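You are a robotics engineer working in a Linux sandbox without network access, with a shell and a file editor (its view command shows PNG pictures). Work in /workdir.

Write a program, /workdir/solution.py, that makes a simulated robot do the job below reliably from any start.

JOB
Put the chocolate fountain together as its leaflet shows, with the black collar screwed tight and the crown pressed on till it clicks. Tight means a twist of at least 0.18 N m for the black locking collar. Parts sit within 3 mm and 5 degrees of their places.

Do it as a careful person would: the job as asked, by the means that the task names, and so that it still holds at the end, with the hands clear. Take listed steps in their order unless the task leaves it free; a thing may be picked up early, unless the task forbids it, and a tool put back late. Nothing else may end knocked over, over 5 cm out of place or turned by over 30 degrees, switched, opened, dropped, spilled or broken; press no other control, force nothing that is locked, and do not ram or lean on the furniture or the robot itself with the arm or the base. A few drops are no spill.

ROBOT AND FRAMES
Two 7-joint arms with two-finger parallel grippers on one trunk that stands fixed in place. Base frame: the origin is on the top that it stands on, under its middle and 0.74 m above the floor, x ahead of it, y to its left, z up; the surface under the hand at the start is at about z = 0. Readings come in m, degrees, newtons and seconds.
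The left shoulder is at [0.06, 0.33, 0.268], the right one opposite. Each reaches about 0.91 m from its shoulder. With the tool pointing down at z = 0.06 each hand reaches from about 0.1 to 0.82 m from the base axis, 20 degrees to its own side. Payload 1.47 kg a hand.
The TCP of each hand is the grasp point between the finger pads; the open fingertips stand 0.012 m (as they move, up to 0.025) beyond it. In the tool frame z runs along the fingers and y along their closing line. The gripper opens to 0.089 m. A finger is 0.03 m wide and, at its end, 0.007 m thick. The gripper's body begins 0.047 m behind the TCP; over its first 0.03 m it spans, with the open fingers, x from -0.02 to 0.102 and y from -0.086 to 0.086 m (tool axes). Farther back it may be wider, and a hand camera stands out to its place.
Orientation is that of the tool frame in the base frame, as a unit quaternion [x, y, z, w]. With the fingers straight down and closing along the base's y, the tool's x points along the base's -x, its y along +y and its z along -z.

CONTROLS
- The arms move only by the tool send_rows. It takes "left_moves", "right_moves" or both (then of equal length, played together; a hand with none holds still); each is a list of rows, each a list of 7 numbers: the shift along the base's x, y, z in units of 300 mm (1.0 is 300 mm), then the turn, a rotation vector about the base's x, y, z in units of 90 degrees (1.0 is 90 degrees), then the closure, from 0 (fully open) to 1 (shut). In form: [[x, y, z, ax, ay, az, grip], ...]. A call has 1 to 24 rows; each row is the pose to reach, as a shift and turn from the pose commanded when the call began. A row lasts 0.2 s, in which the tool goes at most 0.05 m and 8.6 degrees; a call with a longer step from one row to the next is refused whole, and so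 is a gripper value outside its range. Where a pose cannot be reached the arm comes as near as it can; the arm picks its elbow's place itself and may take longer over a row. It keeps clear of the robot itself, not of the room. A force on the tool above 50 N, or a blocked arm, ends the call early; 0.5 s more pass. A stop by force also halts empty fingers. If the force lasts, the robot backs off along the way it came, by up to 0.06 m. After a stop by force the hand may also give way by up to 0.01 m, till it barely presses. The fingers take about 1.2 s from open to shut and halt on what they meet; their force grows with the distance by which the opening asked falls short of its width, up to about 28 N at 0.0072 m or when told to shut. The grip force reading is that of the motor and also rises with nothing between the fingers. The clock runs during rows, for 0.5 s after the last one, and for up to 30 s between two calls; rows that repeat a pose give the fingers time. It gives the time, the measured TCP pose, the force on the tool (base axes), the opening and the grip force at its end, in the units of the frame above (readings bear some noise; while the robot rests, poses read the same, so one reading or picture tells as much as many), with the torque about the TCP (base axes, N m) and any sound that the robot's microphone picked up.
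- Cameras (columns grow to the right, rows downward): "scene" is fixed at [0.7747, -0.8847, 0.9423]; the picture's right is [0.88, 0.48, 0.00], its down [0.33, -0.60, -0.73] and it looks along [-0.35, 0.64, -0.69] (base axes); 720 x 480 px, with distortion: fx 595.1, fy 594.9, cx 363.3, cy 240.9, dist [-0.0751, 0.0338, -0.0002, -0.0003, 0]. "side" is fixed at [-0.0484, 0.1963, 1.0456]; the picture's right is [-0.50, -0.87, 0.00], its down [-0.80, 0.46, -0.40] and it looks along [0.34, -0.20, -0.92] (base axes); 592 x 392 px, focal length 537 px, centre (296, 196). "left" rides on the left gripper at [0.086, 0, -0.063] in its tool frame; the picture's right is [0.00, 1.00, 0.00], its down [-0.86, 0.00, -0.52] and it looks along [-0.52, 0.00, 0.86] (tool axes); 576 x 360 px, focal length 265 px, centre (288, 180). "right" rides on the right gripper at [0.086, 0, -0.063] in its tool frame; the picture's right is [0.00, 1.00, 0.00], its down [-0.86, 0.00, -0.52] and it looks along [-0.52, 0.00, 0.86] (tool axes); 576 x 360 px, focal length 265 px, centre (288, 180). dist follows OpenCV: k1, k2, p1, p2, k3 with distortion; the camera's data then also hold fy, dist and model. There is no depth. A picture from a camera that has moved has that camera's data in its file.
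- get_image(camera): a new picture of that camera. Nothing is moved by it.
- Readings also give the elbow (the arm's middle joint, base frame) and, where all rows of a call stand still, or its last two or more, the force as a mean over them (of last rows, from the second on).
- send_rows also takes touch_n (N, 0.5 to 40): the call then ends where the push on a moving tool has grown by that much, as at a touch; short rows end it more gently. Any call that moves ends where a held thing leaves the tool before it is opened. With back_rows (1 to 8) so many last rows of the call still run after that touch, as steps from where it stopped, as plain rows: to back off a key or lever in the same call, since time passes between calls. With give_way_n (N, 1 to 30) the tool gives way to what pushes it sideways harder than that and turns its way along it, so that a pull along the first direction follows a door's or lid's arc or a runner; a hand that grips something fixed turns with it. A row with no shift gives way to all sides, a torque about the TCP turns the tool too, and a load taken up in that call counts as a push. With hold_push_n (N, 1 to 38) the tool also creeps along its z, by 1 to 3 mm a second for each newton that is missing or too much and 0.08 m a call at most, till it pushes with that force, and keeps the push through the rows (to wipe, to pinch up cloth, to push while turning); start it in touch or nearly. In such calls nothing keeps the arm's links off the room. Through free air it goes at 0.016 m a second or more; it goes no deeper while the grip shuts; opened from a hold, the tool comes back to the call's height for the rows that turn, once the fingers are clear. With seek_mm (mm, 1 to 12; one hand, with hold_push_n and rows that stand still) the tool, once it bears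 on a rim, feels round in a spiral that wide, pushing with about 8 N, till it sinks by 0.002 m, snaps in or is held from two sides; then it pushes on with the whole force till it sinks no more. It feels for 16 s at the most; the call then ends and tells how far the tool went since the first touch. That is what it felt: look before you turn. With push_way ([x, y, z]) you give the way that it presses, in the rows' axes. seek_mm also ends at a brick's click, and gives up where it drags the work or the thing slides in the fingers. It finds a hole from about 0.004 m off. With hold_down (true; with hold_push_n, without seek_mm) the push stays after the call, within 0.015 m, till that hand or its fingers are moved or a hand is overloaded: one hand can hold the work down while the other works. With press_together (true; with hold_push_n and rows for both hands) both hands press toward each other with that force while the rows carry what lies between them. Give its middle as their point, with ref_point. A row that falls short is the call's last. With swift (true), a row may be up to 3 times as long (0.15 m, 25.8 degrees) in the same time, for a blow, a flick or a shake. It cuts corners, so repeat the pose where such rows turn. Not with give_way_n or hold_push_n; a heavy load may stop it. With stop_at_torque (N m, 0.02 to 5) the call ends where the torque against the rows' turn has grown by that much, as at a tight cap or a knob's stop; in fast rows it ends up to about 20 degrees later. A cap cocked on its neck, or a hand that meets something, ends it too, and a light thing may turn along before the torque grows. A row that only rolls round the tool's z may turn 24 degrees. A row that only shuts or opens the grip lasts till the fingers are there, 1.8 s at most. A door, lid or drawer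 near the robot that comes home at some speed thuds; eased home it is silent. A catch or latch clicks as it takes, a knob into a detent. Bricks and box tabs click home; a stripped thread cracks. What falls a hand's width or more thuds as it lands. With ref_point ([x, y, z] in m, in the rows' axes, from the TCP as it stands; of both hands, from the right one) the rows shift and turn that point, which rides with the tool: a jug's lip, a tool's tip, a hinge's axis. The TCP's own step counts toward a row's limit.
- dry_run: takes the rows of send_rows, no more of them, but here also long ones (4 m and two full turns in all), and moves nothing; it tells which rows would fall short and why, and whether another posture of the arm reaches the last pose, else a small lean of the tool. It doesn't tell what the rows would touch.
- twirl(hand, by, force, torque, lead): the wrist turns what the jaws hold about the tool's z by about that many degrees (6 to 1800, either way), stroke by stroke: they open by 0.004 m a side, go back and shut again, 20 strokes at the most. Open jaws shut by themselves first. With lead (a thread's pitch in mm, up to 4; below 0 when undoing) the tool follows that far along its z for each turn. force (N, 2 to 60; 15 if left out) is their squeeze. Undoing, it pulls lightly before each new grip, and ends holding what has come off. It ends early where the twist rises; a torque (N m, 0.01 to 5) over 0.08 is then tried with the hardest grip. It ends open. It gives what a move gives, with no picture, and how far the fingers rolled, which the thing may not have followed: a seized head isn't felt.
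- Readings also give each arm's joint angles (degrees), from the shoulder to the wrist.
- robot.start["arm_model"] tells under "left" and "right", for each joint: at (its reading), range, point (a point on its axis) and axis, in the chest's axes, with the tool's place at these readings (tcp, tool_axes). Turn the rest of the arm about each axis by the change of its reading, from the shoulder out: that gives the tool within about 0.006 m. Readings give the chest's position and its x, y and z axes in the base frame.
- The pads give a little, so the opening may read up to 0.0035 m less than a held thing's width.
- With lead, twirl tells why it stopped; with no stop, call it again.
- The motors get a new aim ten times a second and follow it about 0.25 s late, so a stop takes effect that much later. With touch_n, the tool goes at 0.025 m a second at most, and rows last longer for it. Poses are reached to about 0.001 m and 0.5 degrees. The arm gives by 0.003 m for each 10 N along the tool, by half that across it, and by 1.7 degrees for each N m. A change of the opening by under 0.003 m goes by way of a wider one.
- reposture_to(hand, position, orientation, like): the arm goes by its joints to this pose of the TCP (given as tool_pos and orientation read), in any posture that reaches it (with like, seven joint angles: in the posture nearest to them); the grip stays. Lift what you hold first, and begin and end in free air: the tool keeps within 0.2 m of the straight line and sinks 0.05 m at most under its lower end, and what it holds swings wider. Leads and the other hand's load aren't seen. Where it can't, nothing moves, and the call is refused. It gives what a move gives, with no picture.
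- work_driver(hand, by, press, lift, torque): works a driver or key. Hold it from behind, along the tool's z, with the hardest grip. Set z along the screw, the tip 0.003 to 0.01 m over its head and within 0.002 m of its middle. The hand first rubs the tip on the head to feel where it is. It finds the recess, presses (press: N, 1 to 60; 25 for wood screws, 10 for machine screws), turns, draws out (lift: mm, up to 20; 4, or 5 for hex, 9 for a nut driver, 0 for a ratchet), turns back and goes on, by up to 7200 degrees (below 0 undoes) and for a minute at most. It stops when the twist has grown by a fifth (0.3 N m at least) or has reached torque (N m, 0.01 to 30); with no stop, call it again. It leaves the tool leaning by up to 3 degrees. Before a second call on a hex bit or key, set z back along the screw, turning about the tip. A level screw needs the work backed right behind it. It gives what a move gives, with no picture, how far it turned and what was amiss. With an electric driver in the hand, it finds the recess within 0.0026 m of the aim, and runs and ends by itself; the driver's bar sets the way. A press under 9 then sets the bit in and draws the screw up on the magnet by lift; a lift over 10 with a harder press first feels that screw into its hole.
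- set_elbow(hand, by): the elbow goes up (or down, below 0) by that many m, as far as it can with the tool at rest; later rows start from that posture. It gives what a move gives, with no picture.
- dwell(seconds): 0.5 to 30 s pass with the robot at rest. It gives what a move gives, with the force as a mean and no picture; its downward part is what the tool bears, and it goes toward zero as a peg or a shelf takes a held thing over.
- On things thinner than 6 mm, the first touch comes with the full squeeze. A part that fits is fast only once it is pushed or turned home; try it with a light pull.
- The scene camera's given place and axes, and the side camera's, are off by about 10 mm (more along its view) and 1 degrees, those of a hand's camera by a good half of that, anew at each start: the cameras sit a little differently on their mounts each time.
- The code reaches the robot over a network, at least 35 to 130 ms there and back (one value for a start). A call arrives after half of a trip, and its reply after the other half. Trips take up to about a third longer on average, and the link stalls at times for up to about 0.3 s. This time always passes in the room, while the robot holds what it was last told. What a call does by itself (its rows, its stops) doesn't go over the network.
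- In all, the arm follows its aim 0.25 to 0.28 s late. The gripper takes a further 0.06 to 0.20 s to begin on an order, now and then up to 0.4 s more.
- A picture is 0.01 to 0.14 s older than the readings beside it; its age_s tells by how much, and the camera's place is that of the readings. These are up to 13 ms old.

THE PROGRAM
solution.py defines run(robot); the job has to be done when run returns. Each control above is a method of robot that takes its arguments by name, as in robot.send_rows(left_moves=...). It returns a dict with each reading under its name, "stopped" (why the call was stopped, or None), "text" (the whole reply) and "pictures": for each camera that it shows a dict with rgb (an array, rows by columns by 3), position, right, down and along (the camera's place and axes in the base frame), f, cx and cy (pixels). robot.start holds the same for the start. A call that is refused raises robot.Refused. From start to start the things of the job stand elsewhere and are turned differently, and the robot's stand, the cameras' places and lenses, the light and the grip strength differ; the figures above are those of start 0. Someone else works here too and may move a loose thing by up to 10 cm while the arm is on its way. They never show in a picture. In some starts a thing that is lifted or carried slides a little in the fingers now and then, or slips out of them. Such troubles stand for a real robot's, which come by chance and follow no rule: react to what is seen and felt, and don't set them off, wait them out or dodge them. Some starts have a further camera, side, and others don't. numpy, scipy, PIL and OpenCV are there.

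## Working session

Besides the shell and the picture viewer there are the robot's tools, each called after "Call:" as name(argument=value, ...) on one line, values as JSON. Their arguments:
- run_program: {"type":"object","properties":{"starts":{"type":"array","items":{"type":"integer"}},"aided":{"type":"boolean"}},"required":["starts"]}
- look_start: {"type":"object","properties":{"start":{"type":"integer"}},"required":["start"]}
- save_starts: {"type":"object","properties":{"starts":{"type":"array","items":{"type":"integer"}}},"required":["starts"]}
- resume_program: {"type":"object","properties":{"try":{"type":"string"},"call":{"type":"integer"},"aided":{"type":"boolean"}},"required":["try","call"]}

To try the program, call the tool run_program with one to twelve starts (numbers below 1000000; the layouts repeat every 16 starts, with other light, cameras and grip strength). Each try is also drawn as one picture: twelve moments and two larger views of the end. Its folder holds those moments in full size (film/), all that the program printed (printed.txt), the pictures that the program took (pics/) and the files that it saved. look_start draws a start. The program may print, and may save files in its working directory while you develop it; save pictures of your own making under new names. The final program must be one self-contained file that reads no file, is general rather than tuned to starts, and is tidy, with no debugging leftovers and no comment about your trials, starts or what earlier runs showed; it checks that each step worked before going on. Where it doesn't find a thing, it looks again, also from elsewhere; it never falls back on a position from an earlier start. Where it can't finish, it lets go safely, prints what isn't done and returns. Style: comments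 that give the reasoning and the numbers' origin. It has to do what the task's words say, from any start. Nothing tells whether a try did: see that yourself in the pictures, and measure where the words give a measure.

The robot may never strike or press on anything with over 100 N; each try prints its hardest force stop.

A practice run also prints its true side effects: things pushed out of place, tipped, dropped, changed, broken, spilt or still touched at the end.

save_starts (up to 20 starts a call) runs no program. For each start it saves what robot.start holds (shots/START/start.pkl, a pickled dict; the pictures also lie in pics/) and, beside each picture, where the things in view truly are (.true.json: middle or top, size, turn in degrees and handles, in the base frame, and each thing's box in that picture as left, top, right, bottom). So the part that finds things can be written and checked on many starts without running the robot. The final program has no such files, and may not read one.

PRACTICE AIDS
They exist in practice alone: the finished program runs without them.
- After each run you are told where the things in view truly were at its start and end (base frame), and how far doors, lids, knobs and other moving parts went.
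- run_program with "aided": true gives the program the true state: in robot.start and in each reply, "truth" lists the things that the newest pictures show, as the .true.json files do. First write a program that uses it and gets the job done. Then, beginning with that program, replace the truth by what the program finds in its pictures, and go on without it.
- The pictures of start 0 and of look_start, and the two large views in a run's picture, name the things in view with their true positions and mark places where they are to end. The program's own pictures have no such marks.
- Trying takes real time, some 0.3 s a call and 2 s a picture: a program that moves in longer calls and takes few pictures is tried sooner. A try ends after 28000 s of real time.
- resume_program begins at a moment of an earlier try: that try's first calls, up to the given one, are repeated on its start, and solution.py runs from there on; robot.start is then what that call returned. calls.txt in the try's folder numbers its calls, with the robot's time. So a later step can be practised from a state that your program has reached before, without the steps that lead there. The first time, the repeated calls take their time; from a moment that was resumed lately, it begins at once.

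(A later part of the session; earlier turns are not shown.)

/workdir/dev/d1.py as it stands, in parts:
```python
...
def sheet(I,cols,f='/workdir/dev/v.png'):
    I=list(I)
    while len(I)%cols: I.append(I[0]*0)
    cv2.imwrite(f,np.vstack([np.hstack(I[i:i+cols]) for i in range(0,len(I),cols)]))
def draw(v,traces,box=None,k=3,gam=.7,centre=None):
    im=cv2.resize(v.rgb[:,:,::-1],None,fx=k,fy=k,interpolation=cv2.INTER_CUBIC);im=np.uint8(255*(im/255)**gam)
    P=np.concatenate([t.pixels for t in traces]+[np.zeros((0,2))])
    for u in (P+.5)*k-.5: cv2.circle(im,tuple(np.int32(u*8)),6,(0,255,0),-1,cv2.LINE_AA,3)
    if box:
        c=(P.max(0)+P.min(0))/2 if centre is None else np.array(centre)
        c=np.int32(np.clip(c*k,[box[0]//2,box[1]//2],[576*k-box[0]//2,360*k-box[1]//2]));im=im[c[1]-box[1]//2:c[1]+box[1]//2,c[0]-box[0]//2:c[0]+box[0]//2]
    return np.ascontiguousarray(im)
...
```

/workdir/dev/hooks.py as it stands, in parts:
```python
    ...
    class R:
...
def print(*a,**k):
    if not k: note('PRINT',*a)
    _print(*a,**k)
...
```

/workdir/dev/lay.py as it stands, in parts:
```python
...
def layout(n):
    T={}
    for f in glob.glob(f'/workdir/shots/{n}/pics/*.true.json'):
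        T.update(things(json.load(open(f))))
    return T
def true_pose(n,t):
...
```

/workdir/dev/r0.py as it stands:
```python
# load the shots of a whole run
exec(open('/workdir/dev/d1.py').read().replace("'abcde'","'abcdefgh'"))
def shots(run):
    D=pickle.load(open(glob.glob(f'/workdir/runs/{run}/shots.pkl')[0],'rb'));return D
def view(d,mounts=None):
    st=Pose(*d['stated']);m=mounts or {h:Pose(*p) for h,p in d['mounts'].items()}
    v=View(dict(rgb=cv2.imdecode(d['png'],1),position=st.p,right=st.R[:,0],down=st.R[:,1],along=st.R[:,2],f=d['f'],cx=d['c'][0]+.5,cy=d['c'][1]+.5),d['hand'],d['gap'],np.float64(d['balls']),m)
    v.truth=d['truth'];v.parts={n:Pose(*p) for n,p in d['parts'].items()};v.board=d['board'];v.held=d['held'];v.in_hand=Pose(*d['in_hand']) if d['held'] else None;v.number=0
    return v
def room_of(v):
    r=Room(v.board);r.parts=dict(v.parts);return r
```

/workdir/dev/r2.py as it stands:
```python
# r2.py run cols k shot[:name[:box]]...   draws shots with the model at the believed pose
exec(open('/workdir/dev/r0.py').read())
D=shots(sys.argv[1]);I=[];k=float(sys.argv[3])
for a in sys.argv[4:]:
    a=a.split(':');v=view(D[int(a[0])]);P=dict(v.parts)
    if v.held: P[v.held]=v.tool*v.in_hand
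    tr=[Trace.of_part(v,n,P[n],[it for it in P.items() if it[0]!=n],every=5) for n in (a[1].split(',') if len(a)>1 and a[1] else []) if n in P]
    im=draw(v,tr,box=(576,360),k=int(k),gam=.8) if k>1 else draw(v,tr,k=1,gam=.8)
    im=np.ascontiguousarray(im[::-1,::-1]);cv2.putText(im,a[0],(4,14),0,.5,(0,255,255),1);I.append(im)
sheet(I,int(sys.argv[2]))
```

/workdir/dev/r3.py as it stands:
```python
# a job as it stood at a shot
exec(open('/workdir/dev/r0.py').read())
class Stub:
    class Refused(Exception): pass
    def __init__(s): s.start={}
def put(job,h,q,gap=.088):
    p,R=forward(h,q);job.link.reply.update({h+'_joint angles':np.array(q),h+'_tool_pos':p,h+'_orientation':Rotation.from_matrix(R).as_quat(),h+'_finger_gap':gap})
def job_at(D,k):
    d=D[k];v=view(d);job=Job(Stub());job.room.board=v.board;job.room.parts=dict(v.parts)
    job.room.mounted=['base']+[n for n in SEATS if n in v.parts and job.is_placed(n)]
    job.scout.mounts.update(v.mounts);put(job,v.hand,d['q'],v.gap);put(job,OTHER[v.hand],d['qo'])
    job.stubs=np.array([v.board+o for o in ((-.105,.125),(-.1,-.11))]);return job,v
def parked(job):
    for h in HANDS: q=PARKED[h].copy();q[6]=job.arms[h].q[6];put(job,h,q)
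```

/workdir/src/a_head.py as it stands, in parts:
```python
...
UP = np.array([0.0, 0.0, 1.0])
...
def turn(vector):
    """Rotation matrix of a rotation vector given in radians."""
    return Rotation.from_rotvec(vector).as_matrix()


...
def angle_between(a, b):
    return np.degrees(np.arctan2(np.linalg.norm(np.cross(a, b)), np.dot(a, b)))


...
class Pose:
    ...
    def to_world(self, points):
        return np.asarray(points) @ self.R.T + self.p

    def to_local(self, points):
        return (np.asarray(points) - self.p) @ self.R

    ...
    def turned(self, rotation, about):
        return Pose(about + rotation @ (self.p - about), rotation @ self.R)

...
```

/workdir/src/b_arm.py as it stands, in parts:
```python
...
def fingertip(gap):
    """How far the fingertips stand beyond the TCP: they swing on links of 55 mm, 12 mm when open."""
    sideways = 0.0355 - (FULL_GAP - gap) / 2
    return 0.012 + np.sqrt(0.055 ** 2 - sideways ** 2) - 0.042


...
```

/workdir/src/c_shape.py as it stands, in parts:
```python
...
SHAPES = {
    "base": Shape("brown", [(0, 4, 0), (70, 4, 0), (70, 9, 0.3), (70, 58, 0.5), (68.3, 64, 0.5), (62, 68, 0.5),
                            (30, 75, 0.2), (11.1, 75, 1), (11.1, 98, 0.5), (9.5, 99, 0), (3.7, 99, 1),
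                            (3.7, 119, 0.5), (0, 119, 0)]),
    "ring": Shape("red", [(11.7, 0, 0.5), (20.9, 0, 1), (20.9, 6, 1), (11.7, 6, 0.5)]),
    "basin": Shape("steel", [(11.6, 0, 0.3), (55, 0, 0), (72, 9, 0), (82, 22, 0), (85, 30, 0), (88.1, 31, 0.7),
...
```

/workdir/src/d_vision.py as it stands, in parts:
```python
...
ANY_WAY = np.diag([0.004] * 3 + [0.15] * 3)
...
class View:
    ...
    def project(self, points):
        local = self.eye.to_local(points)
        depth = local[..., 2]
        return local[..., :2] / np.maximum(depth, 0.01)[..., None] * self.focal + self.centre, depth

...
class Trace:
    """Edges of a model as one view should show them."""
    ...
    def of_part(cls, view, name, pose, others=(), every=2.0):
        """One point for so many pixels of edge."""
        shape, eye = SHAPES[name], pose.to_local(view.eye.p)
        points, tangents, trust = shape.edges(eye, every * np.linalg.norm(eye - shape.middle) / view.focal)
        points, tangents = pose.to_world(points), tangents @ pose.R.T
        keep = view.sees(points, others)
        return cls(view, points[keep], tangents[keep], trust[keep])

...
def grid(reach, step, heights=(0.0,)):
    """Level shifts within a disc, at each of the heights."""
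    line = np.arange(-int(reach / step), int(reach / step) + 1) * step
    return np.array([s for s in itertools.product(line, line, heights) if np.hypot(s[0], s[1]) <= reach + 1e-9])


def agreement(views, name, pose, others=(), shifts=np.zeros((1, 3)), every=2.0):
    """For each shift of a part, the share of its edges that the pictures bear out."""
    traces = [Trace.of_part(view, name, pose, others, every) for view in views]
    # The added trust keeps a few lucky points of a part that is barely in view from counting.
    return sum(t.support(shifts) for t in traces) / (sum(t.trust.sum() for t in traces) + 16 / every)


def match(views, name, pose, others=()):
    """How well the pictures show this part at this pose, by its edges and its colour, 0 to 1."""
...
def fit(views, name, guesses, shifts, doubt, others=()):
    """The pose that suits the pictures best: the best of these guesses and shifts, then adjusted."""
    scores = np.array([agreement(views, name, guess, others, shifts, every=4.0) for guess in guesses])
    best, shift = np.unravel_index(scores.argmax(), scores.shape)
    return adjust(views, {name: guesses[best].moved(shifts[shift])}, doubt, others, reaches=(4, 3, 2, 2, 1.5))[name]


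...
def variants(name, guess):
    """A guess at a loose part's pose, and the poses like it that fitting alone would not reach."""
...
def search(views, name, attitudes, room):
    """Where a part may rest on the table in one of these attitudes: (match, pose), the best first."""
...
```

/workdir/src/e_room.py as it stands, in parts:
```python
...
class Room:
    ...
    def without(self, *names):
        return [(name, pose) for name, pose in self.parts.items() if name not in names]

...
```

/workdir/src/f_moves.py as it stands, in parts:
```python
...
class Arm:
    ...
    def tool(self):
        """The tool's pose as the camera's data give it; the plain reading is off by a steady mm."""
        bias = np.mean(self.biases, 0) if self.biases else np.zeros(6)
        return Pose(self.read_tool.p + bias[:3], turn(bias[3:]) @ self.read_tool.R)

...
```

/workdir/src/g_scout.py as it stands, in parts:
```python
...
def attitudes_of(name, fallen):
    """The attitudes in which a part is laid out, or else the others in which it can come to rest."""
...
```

```bash
cd /workdir && grep -A12 "  cpu .* mounts" runs/022_start4/log.txt | cut -c1-200 | grep -i crown; sed -n '/mount crown/,$p' runs/022_start4/log.txt | cut -c1-200 | head -30; echo; sed -n '/mount tower/,/mount large/p' runs/022_start5/log.txt | cut -c1-220;  echo; sed -n '/mount tower/,/mount large/p' runs/022_start1/log.txt | cut -c1-220 | sed -n 10,50p; grep -B1 -A12 "cpu .* mounts" runs/022_start1/log.txt | grep tower;  grep -B1 -A12 "cpu .* mounts" runs/022_start14/log.txt | grep tower
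```

```text
  58  132     crown at [125.6 156.6  10.6] tilt 0.6 ERR [-0.4 -0.4 -1.4] dt 1
 580  972  mount crown
 583  979    chose right cost 101 lean 20 width 53.8 open 69.8 q [  70.   32.    9.  106.    8.   59. -152.] goal [383.3   2.8 233. ] cpu 3
 592  987    confirm crown #41 False m 0.41 views 3 at [125.6 156.6  10.6] tilt 0.6 ERR [-0.4 -0.4 -1.4] dt 1
 592  987    TROUBLE in pick the crown is not where it was
 592  987    PRINT While fitting the crown: the crown is not where it was.
 592  987    recover
 592  987    find crown
 608 1007      inspect crown
 612 1012        confirm crown #44 True m 0.46 views 3 at [126.  157.2  12. ] tilt 0.0 ERR [-0.   0.2  0. ] dt 0
 619 1022    chose right cost 102 lean 20 width 53.8 open 69.8 q [  68.   28.    8.  114.   18.   50. -132.] goal [383.3   2.8 233. ] cpu 3
 628 1033    confirm crown #45 True m 0.43 views 4 at [125.8 156.6  12. ] tilt 0.0 ERR [-0.2 -0.4  0. ] dt 0
 634 1040    TROUBLE in pick the fingers closed to 0 mm on the crown
 634 1040    PRINT While fitting the crown: the fingers closed to 0 mm on the crown.
 634 1040    recover
 638 1044    find crown
 650 1062      inspect crown
 656 1073        confirm crown #48 True m 0.46 views 3 at [162.6  76.7  12. ] tilt 0.0 ERR [-0.4  0.7  0. ] dt 0
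 661 1083    chose right cost 86 lean 0 width 53.8 open 69.8 q [ 64.  13.  12. 140.  -6.  28. -40.] goal [383.3   2.8 233. ] cpu 3
 661 1086    REFUSED reposture_to
 674 1101    confirm crown #49 True m 0.49 views 4 at [162.8  76.3  12. ] tilt 0.0 ERR [-0.2  0.3  0. ] dt 0
 679 1109    gripped gap 52.7 F [-0.3  0.1  0.3] grip 26.8
 686 1124    carried gap 52.7 q [ 45.  -4.   1. 111.  -0.  72. -44.] F [-0.3 -0.2 -0.1]
 686 1126    track #50 True at [384.1   2.   68.5] tilt 0.0 ERR [-0.9 -0.6 -0.5] dt 0
 686 1126    held crown #50 a 0.75 slide [-1.4  0.   1.6] [-0.3 -0.4  0. ] at [382.3  -0.4 270.6] tilt 0.8 ERR [ 0.3 -1.4 -0.4] dt -0
 689 1130      probe off [-0.2 -0.  20.7] F [ 0.   0.1 -0.2] T [ 1.  1. -0.]
 692 1138    sank crown True off [0.4 1.  9.4]
 694 1144      probe off [0.5 2.  9. ] F [-1.  -0.4  4.7] T [-6.4 12.  -2.9]
 696 1151      probe off [-0.6  0.7  7.8] F [-1.  -0.4  2.5] T [-5.7  2.  -1.9]
 698 1157      probe off [-0.7 -0.2  6.6] F [ 0.   0.1 -0.3] T [ 4. -2. -1.]
 701 1166    . 331 send_rows right {'touch_n': 3} p [383.8   2.9 259.7] F [-1.   0.1 -0.1] T [ 5.  0. -2.] gap 52.7 {'heard': 'snap'} stopped in row 12 (right hand): the force on the tool changed by a

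 358  589  mount tower
 362  610    chose left cost 129 lean 115 width 47.0 open 63.0 q [  50.   31.   26.  117.   25.   32. -136.] goal [481.8 180.   35.5] cpu 13
 388  631    confirm tower #26 True m 0.49 views 4 at [  89.7 -205.2   21.3] tilt 93.6 ERR [-0.3  0.8 -0.7] dt -0
 394  637    gripped gap 45.8 F [-0.3 -0.9  0. ] grip 19.6
 404  657    carried gap 45.8 q [  26.   24.   -3.  110.   -3.   71. -152.] F [-0.3  0.2 -1.9]
 407  665    sank tower True off [ 97.7 178.2 -56.4]
 410  672    MOVED tower [0.09, -0.206, 0.022] -> [0.407, 0.182, 0.031] tilt 94
 410  672    inspect tower
 410  672      confirm tower #27 True m 0.56 views 1 at [406.9 181.7  31.5] tilt 92.8 ERR [-0.1 -0.3  0.5] dt -1
 410  672    recover
 413  680    chose right cost 144 lean 75 width 36.4 open 52.4 q [ 38.  38.  28. 102. -49.  45. -84.] goal [385.1   2.9  93. ] cpu 4
 423  693    confirm tower #28 True m 0.57 views 2 at [407.2 181.7  30.3] tilt 93.9 ERR [ 0.2 -0.3 -0.7] dt -0
 428  700    gripped gap 37.0 F [-0.2  0.5  0.6] grip 20.0
 432  708    . 191 reposture_to right {} p [318.6 203.1 102.2] F [ 2.5 -1.   0.7] T [ 5. 32. -3.] gap 0.0 {'stopped (right hand)': 'the held thing left the tool; the commanded pose is now the measured one'} stopped (righ
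 432  708    TROUBLE in carry the part slipped out of the fingers
 432  708    PRINT While fitting the tower: the part slipped out of the fingers.
 432  708    recover
 435  711    find tower
 450  738      inspect tower
 457  745        confirm tower #31 True m 0.59 views 3 at [368.8 195.3  30.1] tilt 93.6 ERR [ 0.8  1.3 -0.9] dt -0
 462  755    chose right cost 147 lean 75 width 36.4 open 52.4 q [ 44.  42.  30.  96. -49.  54. -68.] goal [385.1   2.9  93. ] cpu 4
 470  767    confirm tower #32 True m 0.54 views 4 at [368.8 194.9  29.6] tilt 93.9 ERR [ 0.8  0.9 -1.4] dt -0
 475  775    gripped gap 36.0 F [-0.7 -0.4  0.2] grip 19.9
 485  797    carried gap 36.0 q [ -12.   16.   31.  102.   57.  104. -121.] F [-0.3 -0.5 -1. ]
 492  816    track #34 True at [385.5   2.9  68.5] tilt 0.0 ERR [ 0.5  0.9 -0.5] dt 0 (old)
 492  816    held tower #33 a 0.68 0.61 slide [0.2 0.  0.6] [-0.  1. -0.] at [383.5   3.1 331. ] tilt 0.9 ERR [-0.5  0.1 -0. ] dt 1 (old)
 496  823      probe off [  0.3  -0.  153.3] F [ 0.1 -0.2 -1.2] T [1.4 2.7 1.9]
 505  848    sank tower True off [ 0.8  0.6 15.2]
 507  853      probe off [-0.3 -0.3 12.9] F [-0.8  0.2 -0.3] T [1.6 8.  2.5]
 508  858    sank tower True off [-0.   0.1  4.1]
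 510  863      probe off [ 0.2 -0.   1.7] F [-2.  -0.6 -0.6] T [-2.3  9.  -4.2]
 512  869      probe off [ 0.3 -0.6  2.3] F [-1.8 -0.3 -1. ] T [ 2.1  7.2 -1.8]
 514  874    sank tower True off [ 0.2 -0.1  0.1]
 517  880    track #35 True at [385.1   2.5  68.5] tilt 0.0 ERR [ 0.1  0.5 -0.5] dt 0
 517  880    shows tower #35 True m 0.64 at [385.1   2.5 168. ] tilt 0.0 ERR [-0.9 -0.5 -0. ] dt 0
 517  880  mount large tier

 399  640    PRINT While fitting the tower: the tower lies otherwise than it seemed.
 399  640    recover
 405  658    chose right cost 212 lean 115 width 47.0 open 63.0 q [  11.    1.   63.  153.   21.   48. -120.] goal [429.8 228.   35.5] cpu 11
 422  673    confirm tower #28 True m 0.55 views 4 at [ 25.2 -70.3  22.5] tilt 92.5 ERR [-0.8  0.7  1.5] dt -1
 428  680    gripped gap 46.9 F [-0.1 -1.   0.5] grip 27.7
 435  694    carried gap 46.9 q [  20.   62.   51.   72.  -20.   63. -123.] F [ 0.2 -0.1 -1.3]
 438  700    sank tower True off [ 94.  175.6 -55.7]
 441  706    MOVED tower [0.026, -0.071, 0.021] -> [0.356, 0.231, 0.031] tilt 94
 441  706    inspect tower
 441  706      confirm tower #29 True m 0.63 views 1 at [354.5 230.5  32.3] tilt 92.8 ERR [-1.5 -0.5  1.3] dt -1
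 441  706    recover
 447  719    chose right cost 154 lean 75 width 36.4 open 52.4 q [ 38.  46.  40.  94. -57.  55. -76.] goal [335.8  52.6  93. ] cpu 4
 454  726    . 191 reposture_to right {} p [ 652.4 -239.8  722.3] F [-0.3  0.8 -0.2] T [1. 1. 0.] gap 63.3   [-33.  25.  82.  -3. -55.  23.  11.]
 458  733    confirm tower #30 True m 0.59 views 2 at [354.8 230.9  31.7] tilt 92.9 ERR [-1.2 -0.1  0.7] dt -1
 463  741    gripped gap 36.5 F [-0.2 -0.2  0.3] grip 27.6
 470  755    . 201 reposture_to right {} p [459.  170.2 273.1] F [0.5 0.3 0.2] T [-1.  0. -3.] gap 0.3 {'stopped (right hand)': 'the held thing left the tool; the commanded pose is now the measured one'} stopped (right h
 470  755    TROUBLE in carry the part slipped out of the fingers
 470  755    PRINT While fitting the tower: the part slipped out of the fingers.
 470  755    recover
 473  758    find tower
 489  791      inspect tower
 502  807        confirm tower #33 True m 0.56 views 3 at [329.9 222.6  84. ] tilt 0.0 ERR [ 0.9 -0.4 -0. ] dt 0
 507  817    chose left cost 139 lean 60 width 36.4 open 52.4 q [ -37.   24.   38.  123.   16.   90. -152.] goal [335.8  52.6  93. ] cpu 5
 517  832    confirm tower #34 True m 0.49 views 4 at [329.9 223.   84. ] tilt 0.0 ERR [ 0.9  0.  -0. ] dt 0
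 522  840    gripped gap 37.0 F [-0.2 -1.2  0.3] grip 28.0
 530  856    carried gap 36.5 q [ -24.   26.   58.   88.   27.  116. -122.] F [-0.2 -0.1 -1.5]
 540  881    track #36 True at [333.4  51.8  68.5] tilt 0.0 ERR [-1.6 -0.1 -0.5] dt 0 (old)
 540  881    held tower #35 a 0.64 0.59 slide [-3.6  0.4  3.8] [-0.1  2.5 -0.2] at [333.6  52.6 325.7] tilt 2.7 ERR [-0.4 -0.4 -1.3] dt 1 (old)
 543  885      probe off [  0.1  -1.  153.8] F [-0.   0.1 -1. ] T [-0.4 -1.3  0.2]
 555  914    sank tower True off [-0.7 -0.8 -0.9]
 558  919    track #37 True at [336.2  51.4  68.5] tilt 0.0 ERR [ 1.2 -0.5 -0.5] dt 0
 558  919    shows tower #37 True m 0.55 at [336.2  51.4 168. ] tilt 0.0 ERR [ 2.2  0.4 -0. ] dt 0
 558  919  mount large tier
  69  137     tower at [ 25.4 -70.4  20.9] tilt 93.7 ERR [-0.6  0.6 -0.1] dt -0
  72  172     tower at [-48.6 385.3  82.9] tilt 2.9 ERR [-81.6 526.3  61.9] dt -91
```

```bash
cd /workdir && sed -n '1,/mount ring/p' runs/022_start14/log.txt | cut -c1-200; python3 dev/r2.py 022_start14 3 1 3:tower 4:tower 5:tower 1:tower 38 39 2>&1 | tail -3
```

```text
   0    0  survey
  72  172  cpu 34 mounts [(array([-7.7,  3.3, -7.1]), array([-5.1,  5.3, 16.2])), (array([-2.5, -4.1, -8.9]), array([-0.5, -4.7, -9.7]))]
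  72  172     base at [335.2  52.2  68.5] tilt 0.0 ERR [ 0.2  0.2 -0.5] dt 0
  72  172     basin at [380.3 252.   25.3] tilt 0.0 ERR [ 0.3 -0.  -0.7] dt 0
  72  172     large tier at [ 400.  -122.7   24.5] tilt 0.0 ERR [ 0.   0.3 -0.5] dt 0
  72  172     medium tier at [ 395.  -275.2   24. ] tilt 0.0 ERR [-0.   0.8  0. ] dt 0
  72  172     small tier at [ 184.5 -286.7   22.1] tilt 1.0 ERR [-0.5  0.3 -0.9] dt 1
  72  172     tower at [-48.6 385.3  82.9] tilt 2.9 ERR [-81.6 526.3  61.9] dt -91
  72  172     auger at [224.8 -58.   72.5] tilt 0.1 ERR [-0.2  0.  -0.5] dt 0
  72  172     ring at [220.2 176.9  18.1] tilt 1.1 ERR [ 0.2 -0.1 -0.9] dt 1
  72  172     crown at [151.9 254.3  17.2] tilt 19.1 ERR [ 0.9  0.3 -1.8] dt -2
  72  172     collar at [109.5  65.9   7. ] tilt 4.3 ERR [ 0.5 -0.1 -1. ] dt 4
  72  172  mount ring
```

View /workdir/dev/v.png

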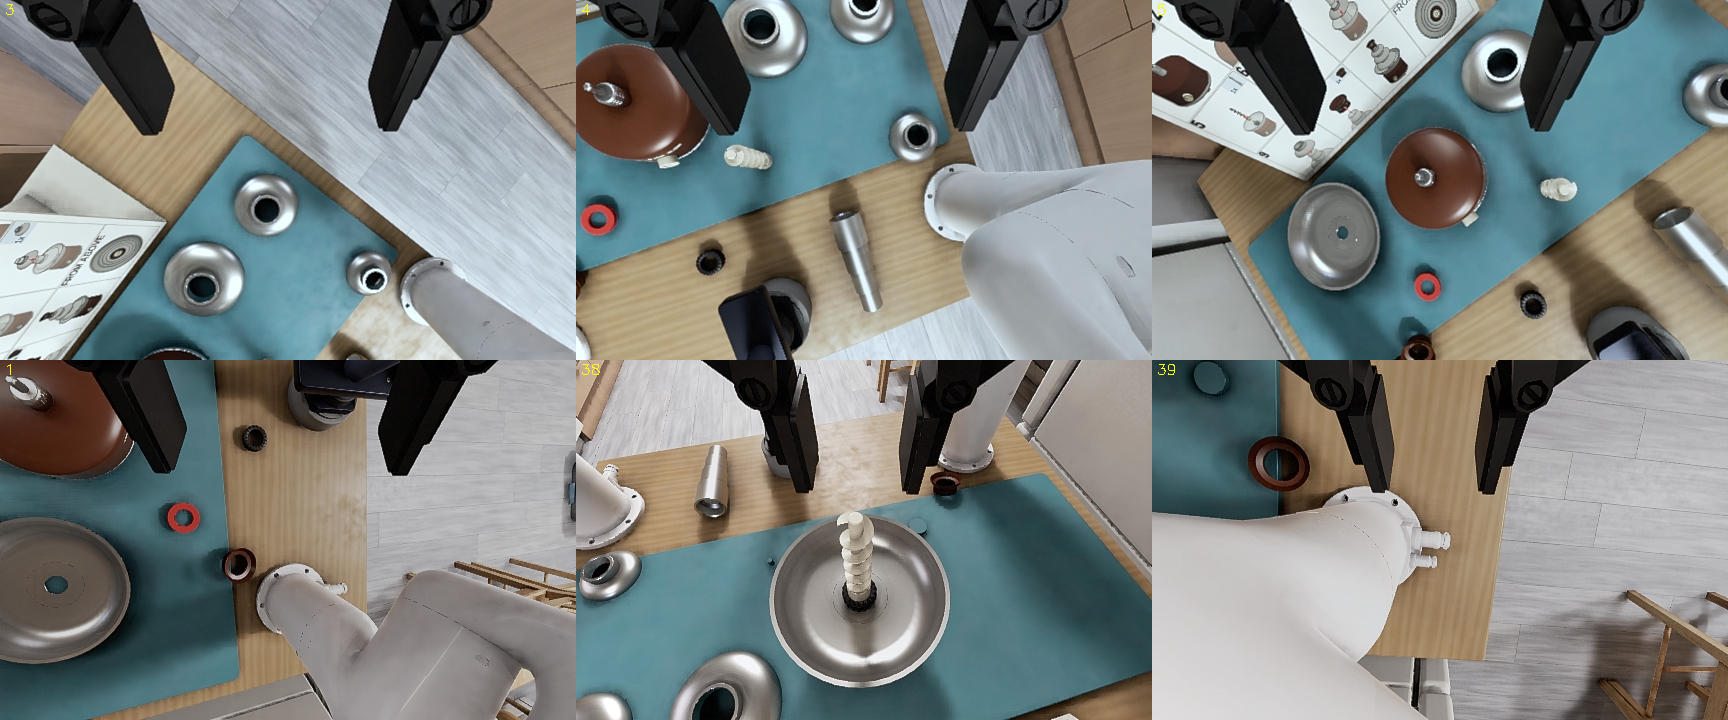

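```bash
cd /workdir && cat > dev/t12.py <<'E'
exec(open('/workdir/dev/r3.py').read())
D=shots('022_start14');job,v=job_at(D,12);V=[view(d,v.mounts) for d in D[:12]];room=job.room
for n in ('tower','auger','ring','crown','collar'): room.parts.pop(n)
for s,p in search(V,'tower',attitudes_of('tower',False),room): print('%.2f'%s,p.to_world(SHAPES['tower'].middle)*1000,p.axis,['%.2f'%match([u],'tower',p,room.without('tower')) for u in V])
t=true_pose('tower',layout(14)['tower']);print(t.to_world(SHAPES['tower'].middle),t.axis,match(V,'tower',t),['%.2f'%match([u],'tower',t,room.without('tower')) for u in V])
I=[]
for k in (4,1):
    u=V[k];im=u.rgb[:,:,::-1].copy()
    for x in (-.42,-.38):
        P=u.project(np.array([[room.board[0]+x,y,0] for y in np.arange(-.4,.5,.01)]))[0]
        for a in P: cv2.circle(im,tuple(np.int32(a)),1,(0,0,255),-1)
    I.append(im[::-1,::-1])
sheet(I,2)
E
python3 dev/t12.py
```

```text
0.54 [-48.64 385.29  82.92] [-0.02  0.05  1.  ] ['0.00', '0.47', '0.00', '0.00', '0.00', '0.00', '0.00', '0.43', '0.00', '0.00', '0.00', '0.00']
0.29 [ 593.5  -123.75   20.97] [ 0.93  0.37 -0.08] ['0.00', '0.00', '0.26', '0.22', '0.00', '0.26', '0.33', '0.31', '0.23', '0.00', '0.25', '0.36']
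0.27 [ 610.59 -111.06   21.75] [ 0.8   0.6  -0.05] ['0.00', '0.00', '0.26', '0.26', '0.00', '0.07', '0.31', '0.21', '0.19', '0.00', '0.22', '0.24']
0.26 [ 638.48 -121.55   20.87] [ 0.48  0.87 -0.09] ['0.00', '0.00', '0.27', '0.25', '0.00', '0.00', '0.22', '0.00', '0.26', '0.00', '0.21', '0.26']
0.25 [ 614.06 -111.36   20.96] [ 0.75  0.66 -0.06] ['0.00', '0.00', '0.26', '0.25', '0.00', '0.00', '0.30', '0.00', '0.15', '0.00', '0.22', '0.19']
0.21 [ 638.82 -106.64   21.67] [-0.94 -0.33 -0.07] ['0.00', '0.00', '0.23', '0.18', '0.00', '0.20', '0.33', '0.00', '0.11', '0.00', '0.18', '0.08']
[ 0.03 -0.14  0.02] [-1.   -0.07 -0.07] 0.4561357388953133 ['0.42', '0.00', '0.48', '0.28', '0.41', '0.35', '0.49', '0.46', '0.45', '0.35', '0.00', '0.46']
```

View /workdir/dev/v.png

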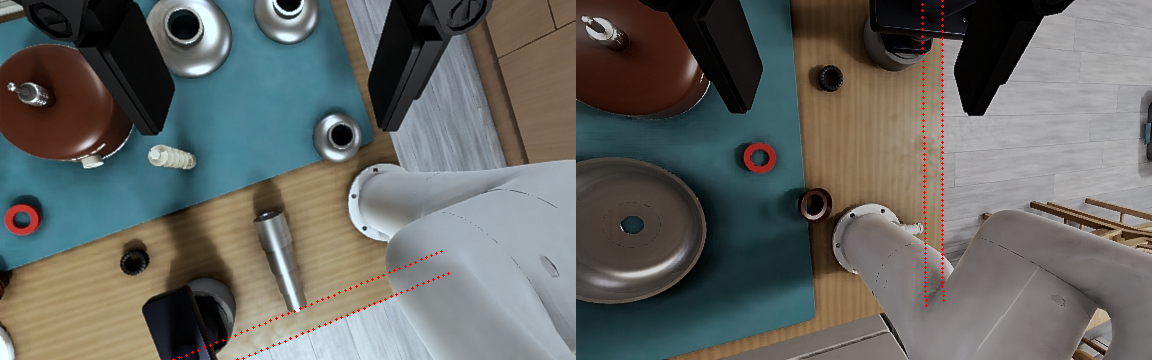

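```bash
cd /workdir && cat > dev/t13.py <<'E'
exec(open('/workdir/dev/r3.py').read())
D=shots('022_start1');job,v=job_at(D,26);room=job.room;name='tower';pose=room.parts[name];others=room.without(name)
a=fit([v], name, [pose], grid(0.007, 0.001), ANY_WAY, others);b=fit([v], name, variants(name, pose), grid(0.016, 0.0015), ANY_WAY, others)
I=[]
for p in (pose,a,b): print(match([v],name,p,others),p.to_world(SHAPES[name].middle)*1000,p.axis);I.append(draw(v,[Trace.of_part(v,name,p,others,4)],box=(480,400),k=2)[::-1,::-1])
sheet(I,3)
E
python3 dev/t13.py; python3 dev/r2.py 022_start14 3 1 20:basin,base 21:basin,base 22:basin,base; cp dev/v.png dev/v2.png; python3 dev/t13.py >/dev/null
```

```text
0.37700520390234427 [ 25.42 -70.36  20.87] [-1.   -0.02 -0.06]
0.4206893404825405 [ 26.31 -70.39  21.82] [-1.   -0.02 -0.04]
0.4524441617946996 [ 31.99 -65.68  21.93] [ 0.99 -0.1  -0.04]
```

View /workdir/dev/v.png

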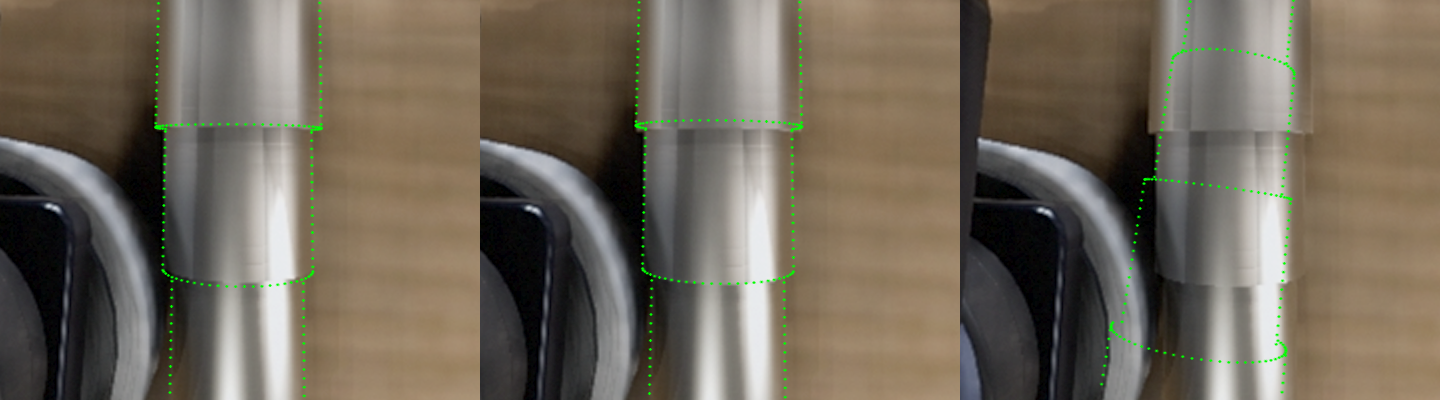

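View /workdir/dev/v2.png

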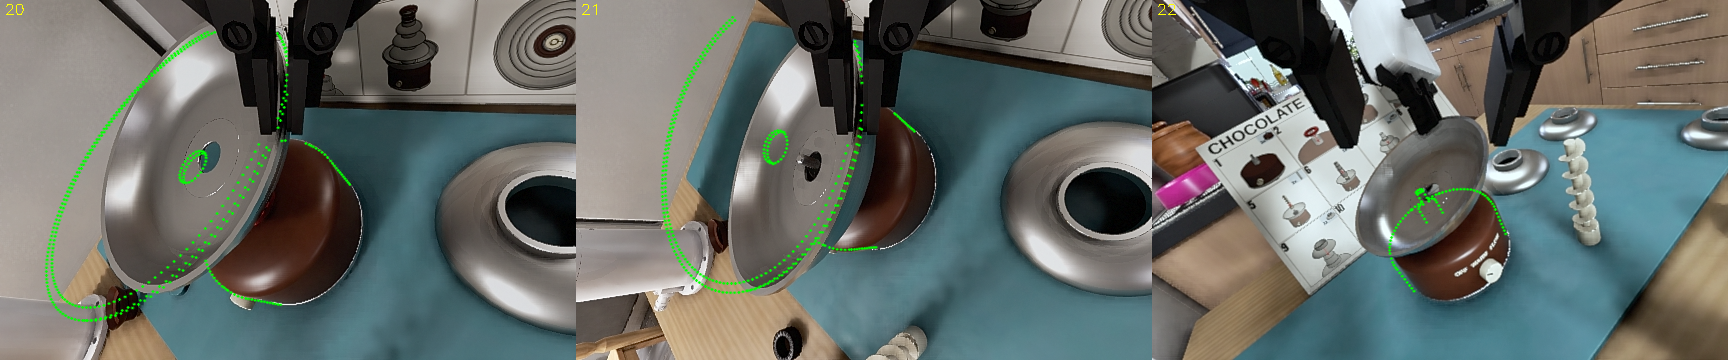

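```bash
cd /workdir && for d in runs/0{18,19,20,21,22}_start*; do echo "$d $(sed -n '/mount basin/,/mount collar/p' $d/log.txt | grep -E 'gripped|held basin|carried' | head -3 | sed -E 's/^ *[0-9]+ +[0-9]+ +//; s/ q \[[^]]*\]//; s/ at \[[^]]*\]//; s/gripped gap ([0-9.]+) F \[[^]]*\]/g\1/' | tr '\n' ' ' | cut -c1-220)"; done; grep -h "held " runs/02[0-2]*/log.txt | grep -v thing | awk '{print}' | sed -E 's/^ *[0-9]+ +[0-9]+ +//; s/ at \[[^]]*\]//' | python3 -c "
import sys,re
for l in sys.stdin:
    m=re.search(r'slide \[([^]]*)\] \[([^]]*)\]',l);a=[abs(float(x)) for x in m.group(1).split()];b=[abs(float(x)) for x in m.group(2).split()]
    e=re.search(r'ERR \[([^]]*)\]',l);e=[abs(float(x)) for x in e.group(1).split()]
    if max(a)>3 or max(b)>3 or max(e)>2.5: print(l.strip())
"
```

```text
runs/018_start0 g5.0 carried gap 5.0 F [ 0.4  0.1 -2.1] held basin #16 a 0.56 slide [-2.2  0.6 -0.3] [-0.2 -0.  -0. ] tilt 0.5 ERR [ 0.3  1.  -2.2] dt -0 
runs/018_start3 
runs/019_start0 
runs/020_start1 g5.7 grip 27.1 carried gap 5.7 F [-0.6 -0.3 -1. ] held basin #16 a 0.63 slide [-1.6  0.4  2.1] [-0.8 -0.1 -0. ] tilt 0.7 ERR [ 0.4  0.5 -1.6] dt 1 
runs/020_start2 g6.4 grip 22.5 carried gap 6.4 F [-0.1 -0.3 -3. ] held basin #16 a 0.68 slide [-0.9 -0.6 -0.1] [ 0.4 -0.4  0.3] tilt 0.7 ERR [ 0.2 -1.6 -0.9] dt -0 
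runs/020_start3 g5.5 grip 23.3 carried gap 5.5 F [ 1.   0.  -2.8] held basin #16 a 0.60 slide [-1.4  0.2 -0.3] [-0.7  0.1  0.1] tilt 0.7 ERR [ 0.3  0.5 -2. ] dt -0 
runs/020_start6 g5.1 grip 27.3 carried gap 5.1 F [ 0.1 -0.8 -1.5] held basin #16 a 0.65 slide [-2.4  1.   0.2] [-0.9 -0.1 -0.1] tilt 0.9 ERR [-0.7  0.2 -0.8] dt -0 
runs/020_start7 g6.4 grip 26.8 carried gap 6.4 F [ 0.  -0.1 -0.9] held basin #28 a 0.66 slide [-0.7 -0.5  0.7] [ 0.7  0.1 -0.1] tilt 0.9 ERR [ 0.  -1.  -2.1] dt -0 
runs/020_start8 g5.4 grip 26.9 carried gap 5.4 F [ 0.6 -0.5 -1.4] held basin #16 a 0.63 slide [-1.7  0.9 -0.8] [-0.7  0.   0. ] tilt 1.1 ERR [ 1.2 -0.  -1.1] dt -1 
runs/021_start0 
runs/022_start1 g5.4 grip 27.0 carried gap 5.4 F [ 0.8  0.  -2.1] held basin #16 a 0.65 slide [-2.1  0.9 -0.5] [-0.9  0.1  0.1] tilt 1.0 ERR [ 1.1  0.7 -1.7] dt -0 
runs/022_start10 g6.6 grip 28.2 carried gap 6.6 F [ 0.  -0.2 -1.9] held basin #16 a 0.65 slide [-0.2 -0.8  0.7] [ 0.6  0.1 -0. ] tilt 0.7 ERR [ 0.6  0.7 -0.6] dt -0 
runs/022_start14 g5.8 grip 27.2 carried gap 5.8 F [-0.2  1.1  2. ] held basin #20 a 0.38 slide [-14.9   0.3   4.6] [  1.6 -14.8  -9.1] tilt 17.7 ERR [ 1.  -1.3  8.9] dt 7 
runs/022_start2 g6.3 grip 22.9 carried gap 6.3 F [-0.5 -0.4 -1.8] held basin #16 a 0.66 slide [-0.5 -1.   1.2] [ 0.6 -0.   0. ] tilt 0.8 ERR [-0.2 -1.6 -1. ] dt -0 
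runs/022_start3 g5.7 grip 23.4 carried gap 5.7 F [-0.4 -0.2 -2. ] held basin #20 a 0.62 slide [ 0.5 -0.4  0.6] [ 0.5 -0.1  0. ] tilt 0.8 ERR [-0.3  0.4 -1.6] dt -0 
runs/022_start4 g6.2 grip 28.1 carried gap 6.2 F [ 0.4 -0.2 -1.6] held basin #16 a 0.66 slide [-0.4 -1.  -0.6] [ 0.7 -0.1  0.1] tilt 0.7 ERR [ 0.4  0.2 -1. ] dt -0 
runs/022_start5 g5.4 grip 18.9 carried gap 4.2 F [-0.3 -0.8 -2.8] held basin #16 a 0.64 slide [-1.2 -0.3  3.3] [-0.2  0.5  0.3] tilt 0.5 ERR [ 0.5  0.  -2.1] dt -0 
runs/022_start9 g6.6 grip 22.9 carried gap 6.6 F [ 0.3  0.1 -1.8] held basin #16 a 0.64 slide [-0.6 -0.6 -0.9] [ 0.4 -0.1  0. ] tilt 0.6 ERR [ 0.2 -1.3 -1. ] dt -0 
held tower #28 a 0.70 slide [ 3.3 -0.   1.2] [-0.   5.2 -0. ] tilt 5.2 ERR [ 1.3 -3.6  2.9] dt 4
held tower #29 a 0.68 slide [-0.3  0.1  8.9] [-0.   8.9 -0.1] tilt 3.6 ERR [ 1.9 -8.  -0.6] dt 1
held tower #30 a 0.67 slide [10.7  0.5  5.1] [-0.  18.6 -0. ] tilt 10.1 ERR [ 1.8 -8.7 10. ] dt 8
held tower #31 a 0.56 slide [9.1 0.4 6. ] [-0.3 18.4 -0.6] tilt 0.6 ERR [ 2.  -9.7  6.9] dt -7
held ring #13 a 0.69 slide [-1.9  0.   0.4] [-3.2 -0.4  0. ] tilt 3.5 ERR [-0.5 -0.7 -1.8] dt 1
held collar #19 a 0.75 slide [-2.4  0.  -2.6] [-0.5 -3.7  0. ] tilt 3.6 ERR [ 2.5 -1.3 -2.2] dt 3
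held auger #24 a 0.54 slide [ 0.2 -0.   3.9] [ 0.1 -0.4 -0. ] tilt 0.7 ERR [-0.4 -1.1 -1.4] dt 1
held auger #36 a 0.60 slide [ 0.7 -0.2  2.4] [ 0.1 -0.  -0. ] tilt 0.4 ERR [-0.6 -3.   1.1] dt -2
held medium tier #45 a 0.76 slide [ 4.1 -0.2  0.2] [0.6 1.7 0.4] tilt 1.6 ERR [-1.6  0.4  0.1] dt -1
held small tier #40 a 0.67 slide [-2.2 -0.1  5.9] [-0.2  1.5 -0.1] tilt 1.7 ERR [ 0.8 -0.3 -2. ] dt 1
held tower #35 a 0.64 0.59 slide [-3.6  0.4  3.8] [-0.1  2.5 -0.2] tilt 2.7 ERR [-0.4 -0.4 -1.3] dt 1 (old)
held ring #13 a 0.71 slide [-1.1 -0.  -0.2] [-0.6  0.7  0. ] tilt 1.0 ERR [ 0.3 -2.8 -1.5] dt -0
held ring #13 a 0.72 slide [-1.5  0.1  0.6] [ 3.3  0.3 -0. ] tilt 3.7 ERR [ 0.5 -1.9 -2.4] dt -0
held basin #20 a 0.38 slide [-14.9   0.3   4.6] [  1.6 -14.8  -9.1] tilt 17.7 ERR [ 1.  -1.3  8.9] dt 7
held basin #21 a 0.24 0.30 slide [-0.1  0.7  5.7] [0.4 6.5 4. ] tilt 24.7 ERR [-6.6  0.1 30.7] dt 7 (old)
held basin #23 a 0.22 0.26 slide [34.5  1.2  3.9] [ 5.9 26.1 16. ] tilt 25.6 ERR [-30.2 -23.3  29.7] dt 9 (old)
held collar #32 a 0.70 slide [-1.3  0.1 -5.6] [ 0.4 -0.1 -0. ] tilt 0.5 ERR [ 0.6 -0.4 -1.1] dt -1
held ring #13 a 0.73 slide [-1.3  0.1 -0.7] [ 3.7  1.9 -0. ] tilt 3.9 ERR [-0.  -0.4 -1.5] dt -0
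held ring #13 a 0.68 slide [-1.7 -0.   0.9] [ 3.5  1.5 -0. ] tilt 3.7 ERR [-0.3 -1.7 -0.6] dt 1
held basin #16 a 0.64 slide [-1.2 -0.3  3.3] [-0.2  0.5  0.3] tilt 0.5 ERR [ 0.5  0.  -2.1] dt -0
held medium tier #40 a 0.71 slide [-2.   0.1  3.4] [ 0.2 -0.1  0.1] tilt 0.4 ERR [-0.3 -0.4  1.5] dt 0
```

```bash
cd /workdir && cat > dev/t14.py <<'E'
exec(open('/workdir/dev/r3.py').read())
D=shots('022_start14');I=[]
for k in (20,21,23):
  job,v=job_at(D,k);room=job.room;name='basin';others=room.without(name);tool=v.tool;x,y,z=tool.R.T
  nom=tool*view(D[20]).in_hand;pads=tool.to_world(UP*(fingertip(.005)-.008));t=time.time()
  guesses=[nom.turned(turn(y*np.radians(b)+x*np.radians(a)),pads) for b in range(-30,31,3) for a in range(-21,22,3)]
  p=fit([v],name,guesses,grid(0.008,0.002)[:,:2]@[x,z],ANY_WAY,others);m=SHAPES[name].middle
  rim=nom.to_local(pads)
  print(k,'a %.2f'%agreement([v],name,p,others)[0],'slide',(p.to_world(m)-nom.to_world(m))@tool.R*1000,np.degrees(np.cross(nom.axis,p.axis)@tool.R),'pads in part',p.to_local(pads)*1000,rim*1000,p.to_world(m)*1000,angle_between(p.axis,UP),v.truth[name]['centre'],v.truth[name]['tilt'],time.time()-t)
  I.append(draw(v,[Trace.of_part(v,name,p,others,4)],k=1)[::-1,::-1])
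sheet(I,3)
E
python3 dev/t14.py;  grep -n "" runs/022_start14/calls.txt | sed -n 94,108p
```

```text
20 a 0.58 slide [-15.06  -3.7   13.84] [ 5.37 -8.72 -5.35] pads in part [84.06 -3.39 28.36] [77.74 -0.   19.96] [345.4   61.1  147.96] 11.431987513091535 [0.345, 0.061, 0.149] 11 3.6974570751190186
21 a 0.48 slide [-14.62  -9.96  12.94] [ 13.71 -15.41  -9.44] pads in part [79.46  7.15 21.  ] [77.74  0.   19.96] [336.5   52.21 148.02] 12.400421872718484 [0.333, 0.049, 0.132] 18 3.6349339485168457
23 a 0.47 slide [ 23.68 -19.25  19.23] [22.75 16.21  9.94] pads in part [80.78 -3.02 21.58] [77.74  0.   19.96] [325.2   34.75 137.4 ] 26.241236233916524 [0.339, 0.056, 0.13] 17 4.32311487197876
94:94 176.6 s send_rows
95:95 176.9 s get_image
96:96 179.0 s send_rows
97:97 181.2 s send_rows
98:98 182.7 s send_rows
99:99 183.9 s send_rows
100:100 185.6 s reposture_to
101:101 187.1 s send_rows
102:102 189.7 s send_rows
103:103 190.0 s get_image
104:104 192.3 s reposture_to
105:105 192.6 s get_image
106:106 197.4 s reposture_to
107:107 199.7 s reposture_to
108:108 200.1 s get_image
```

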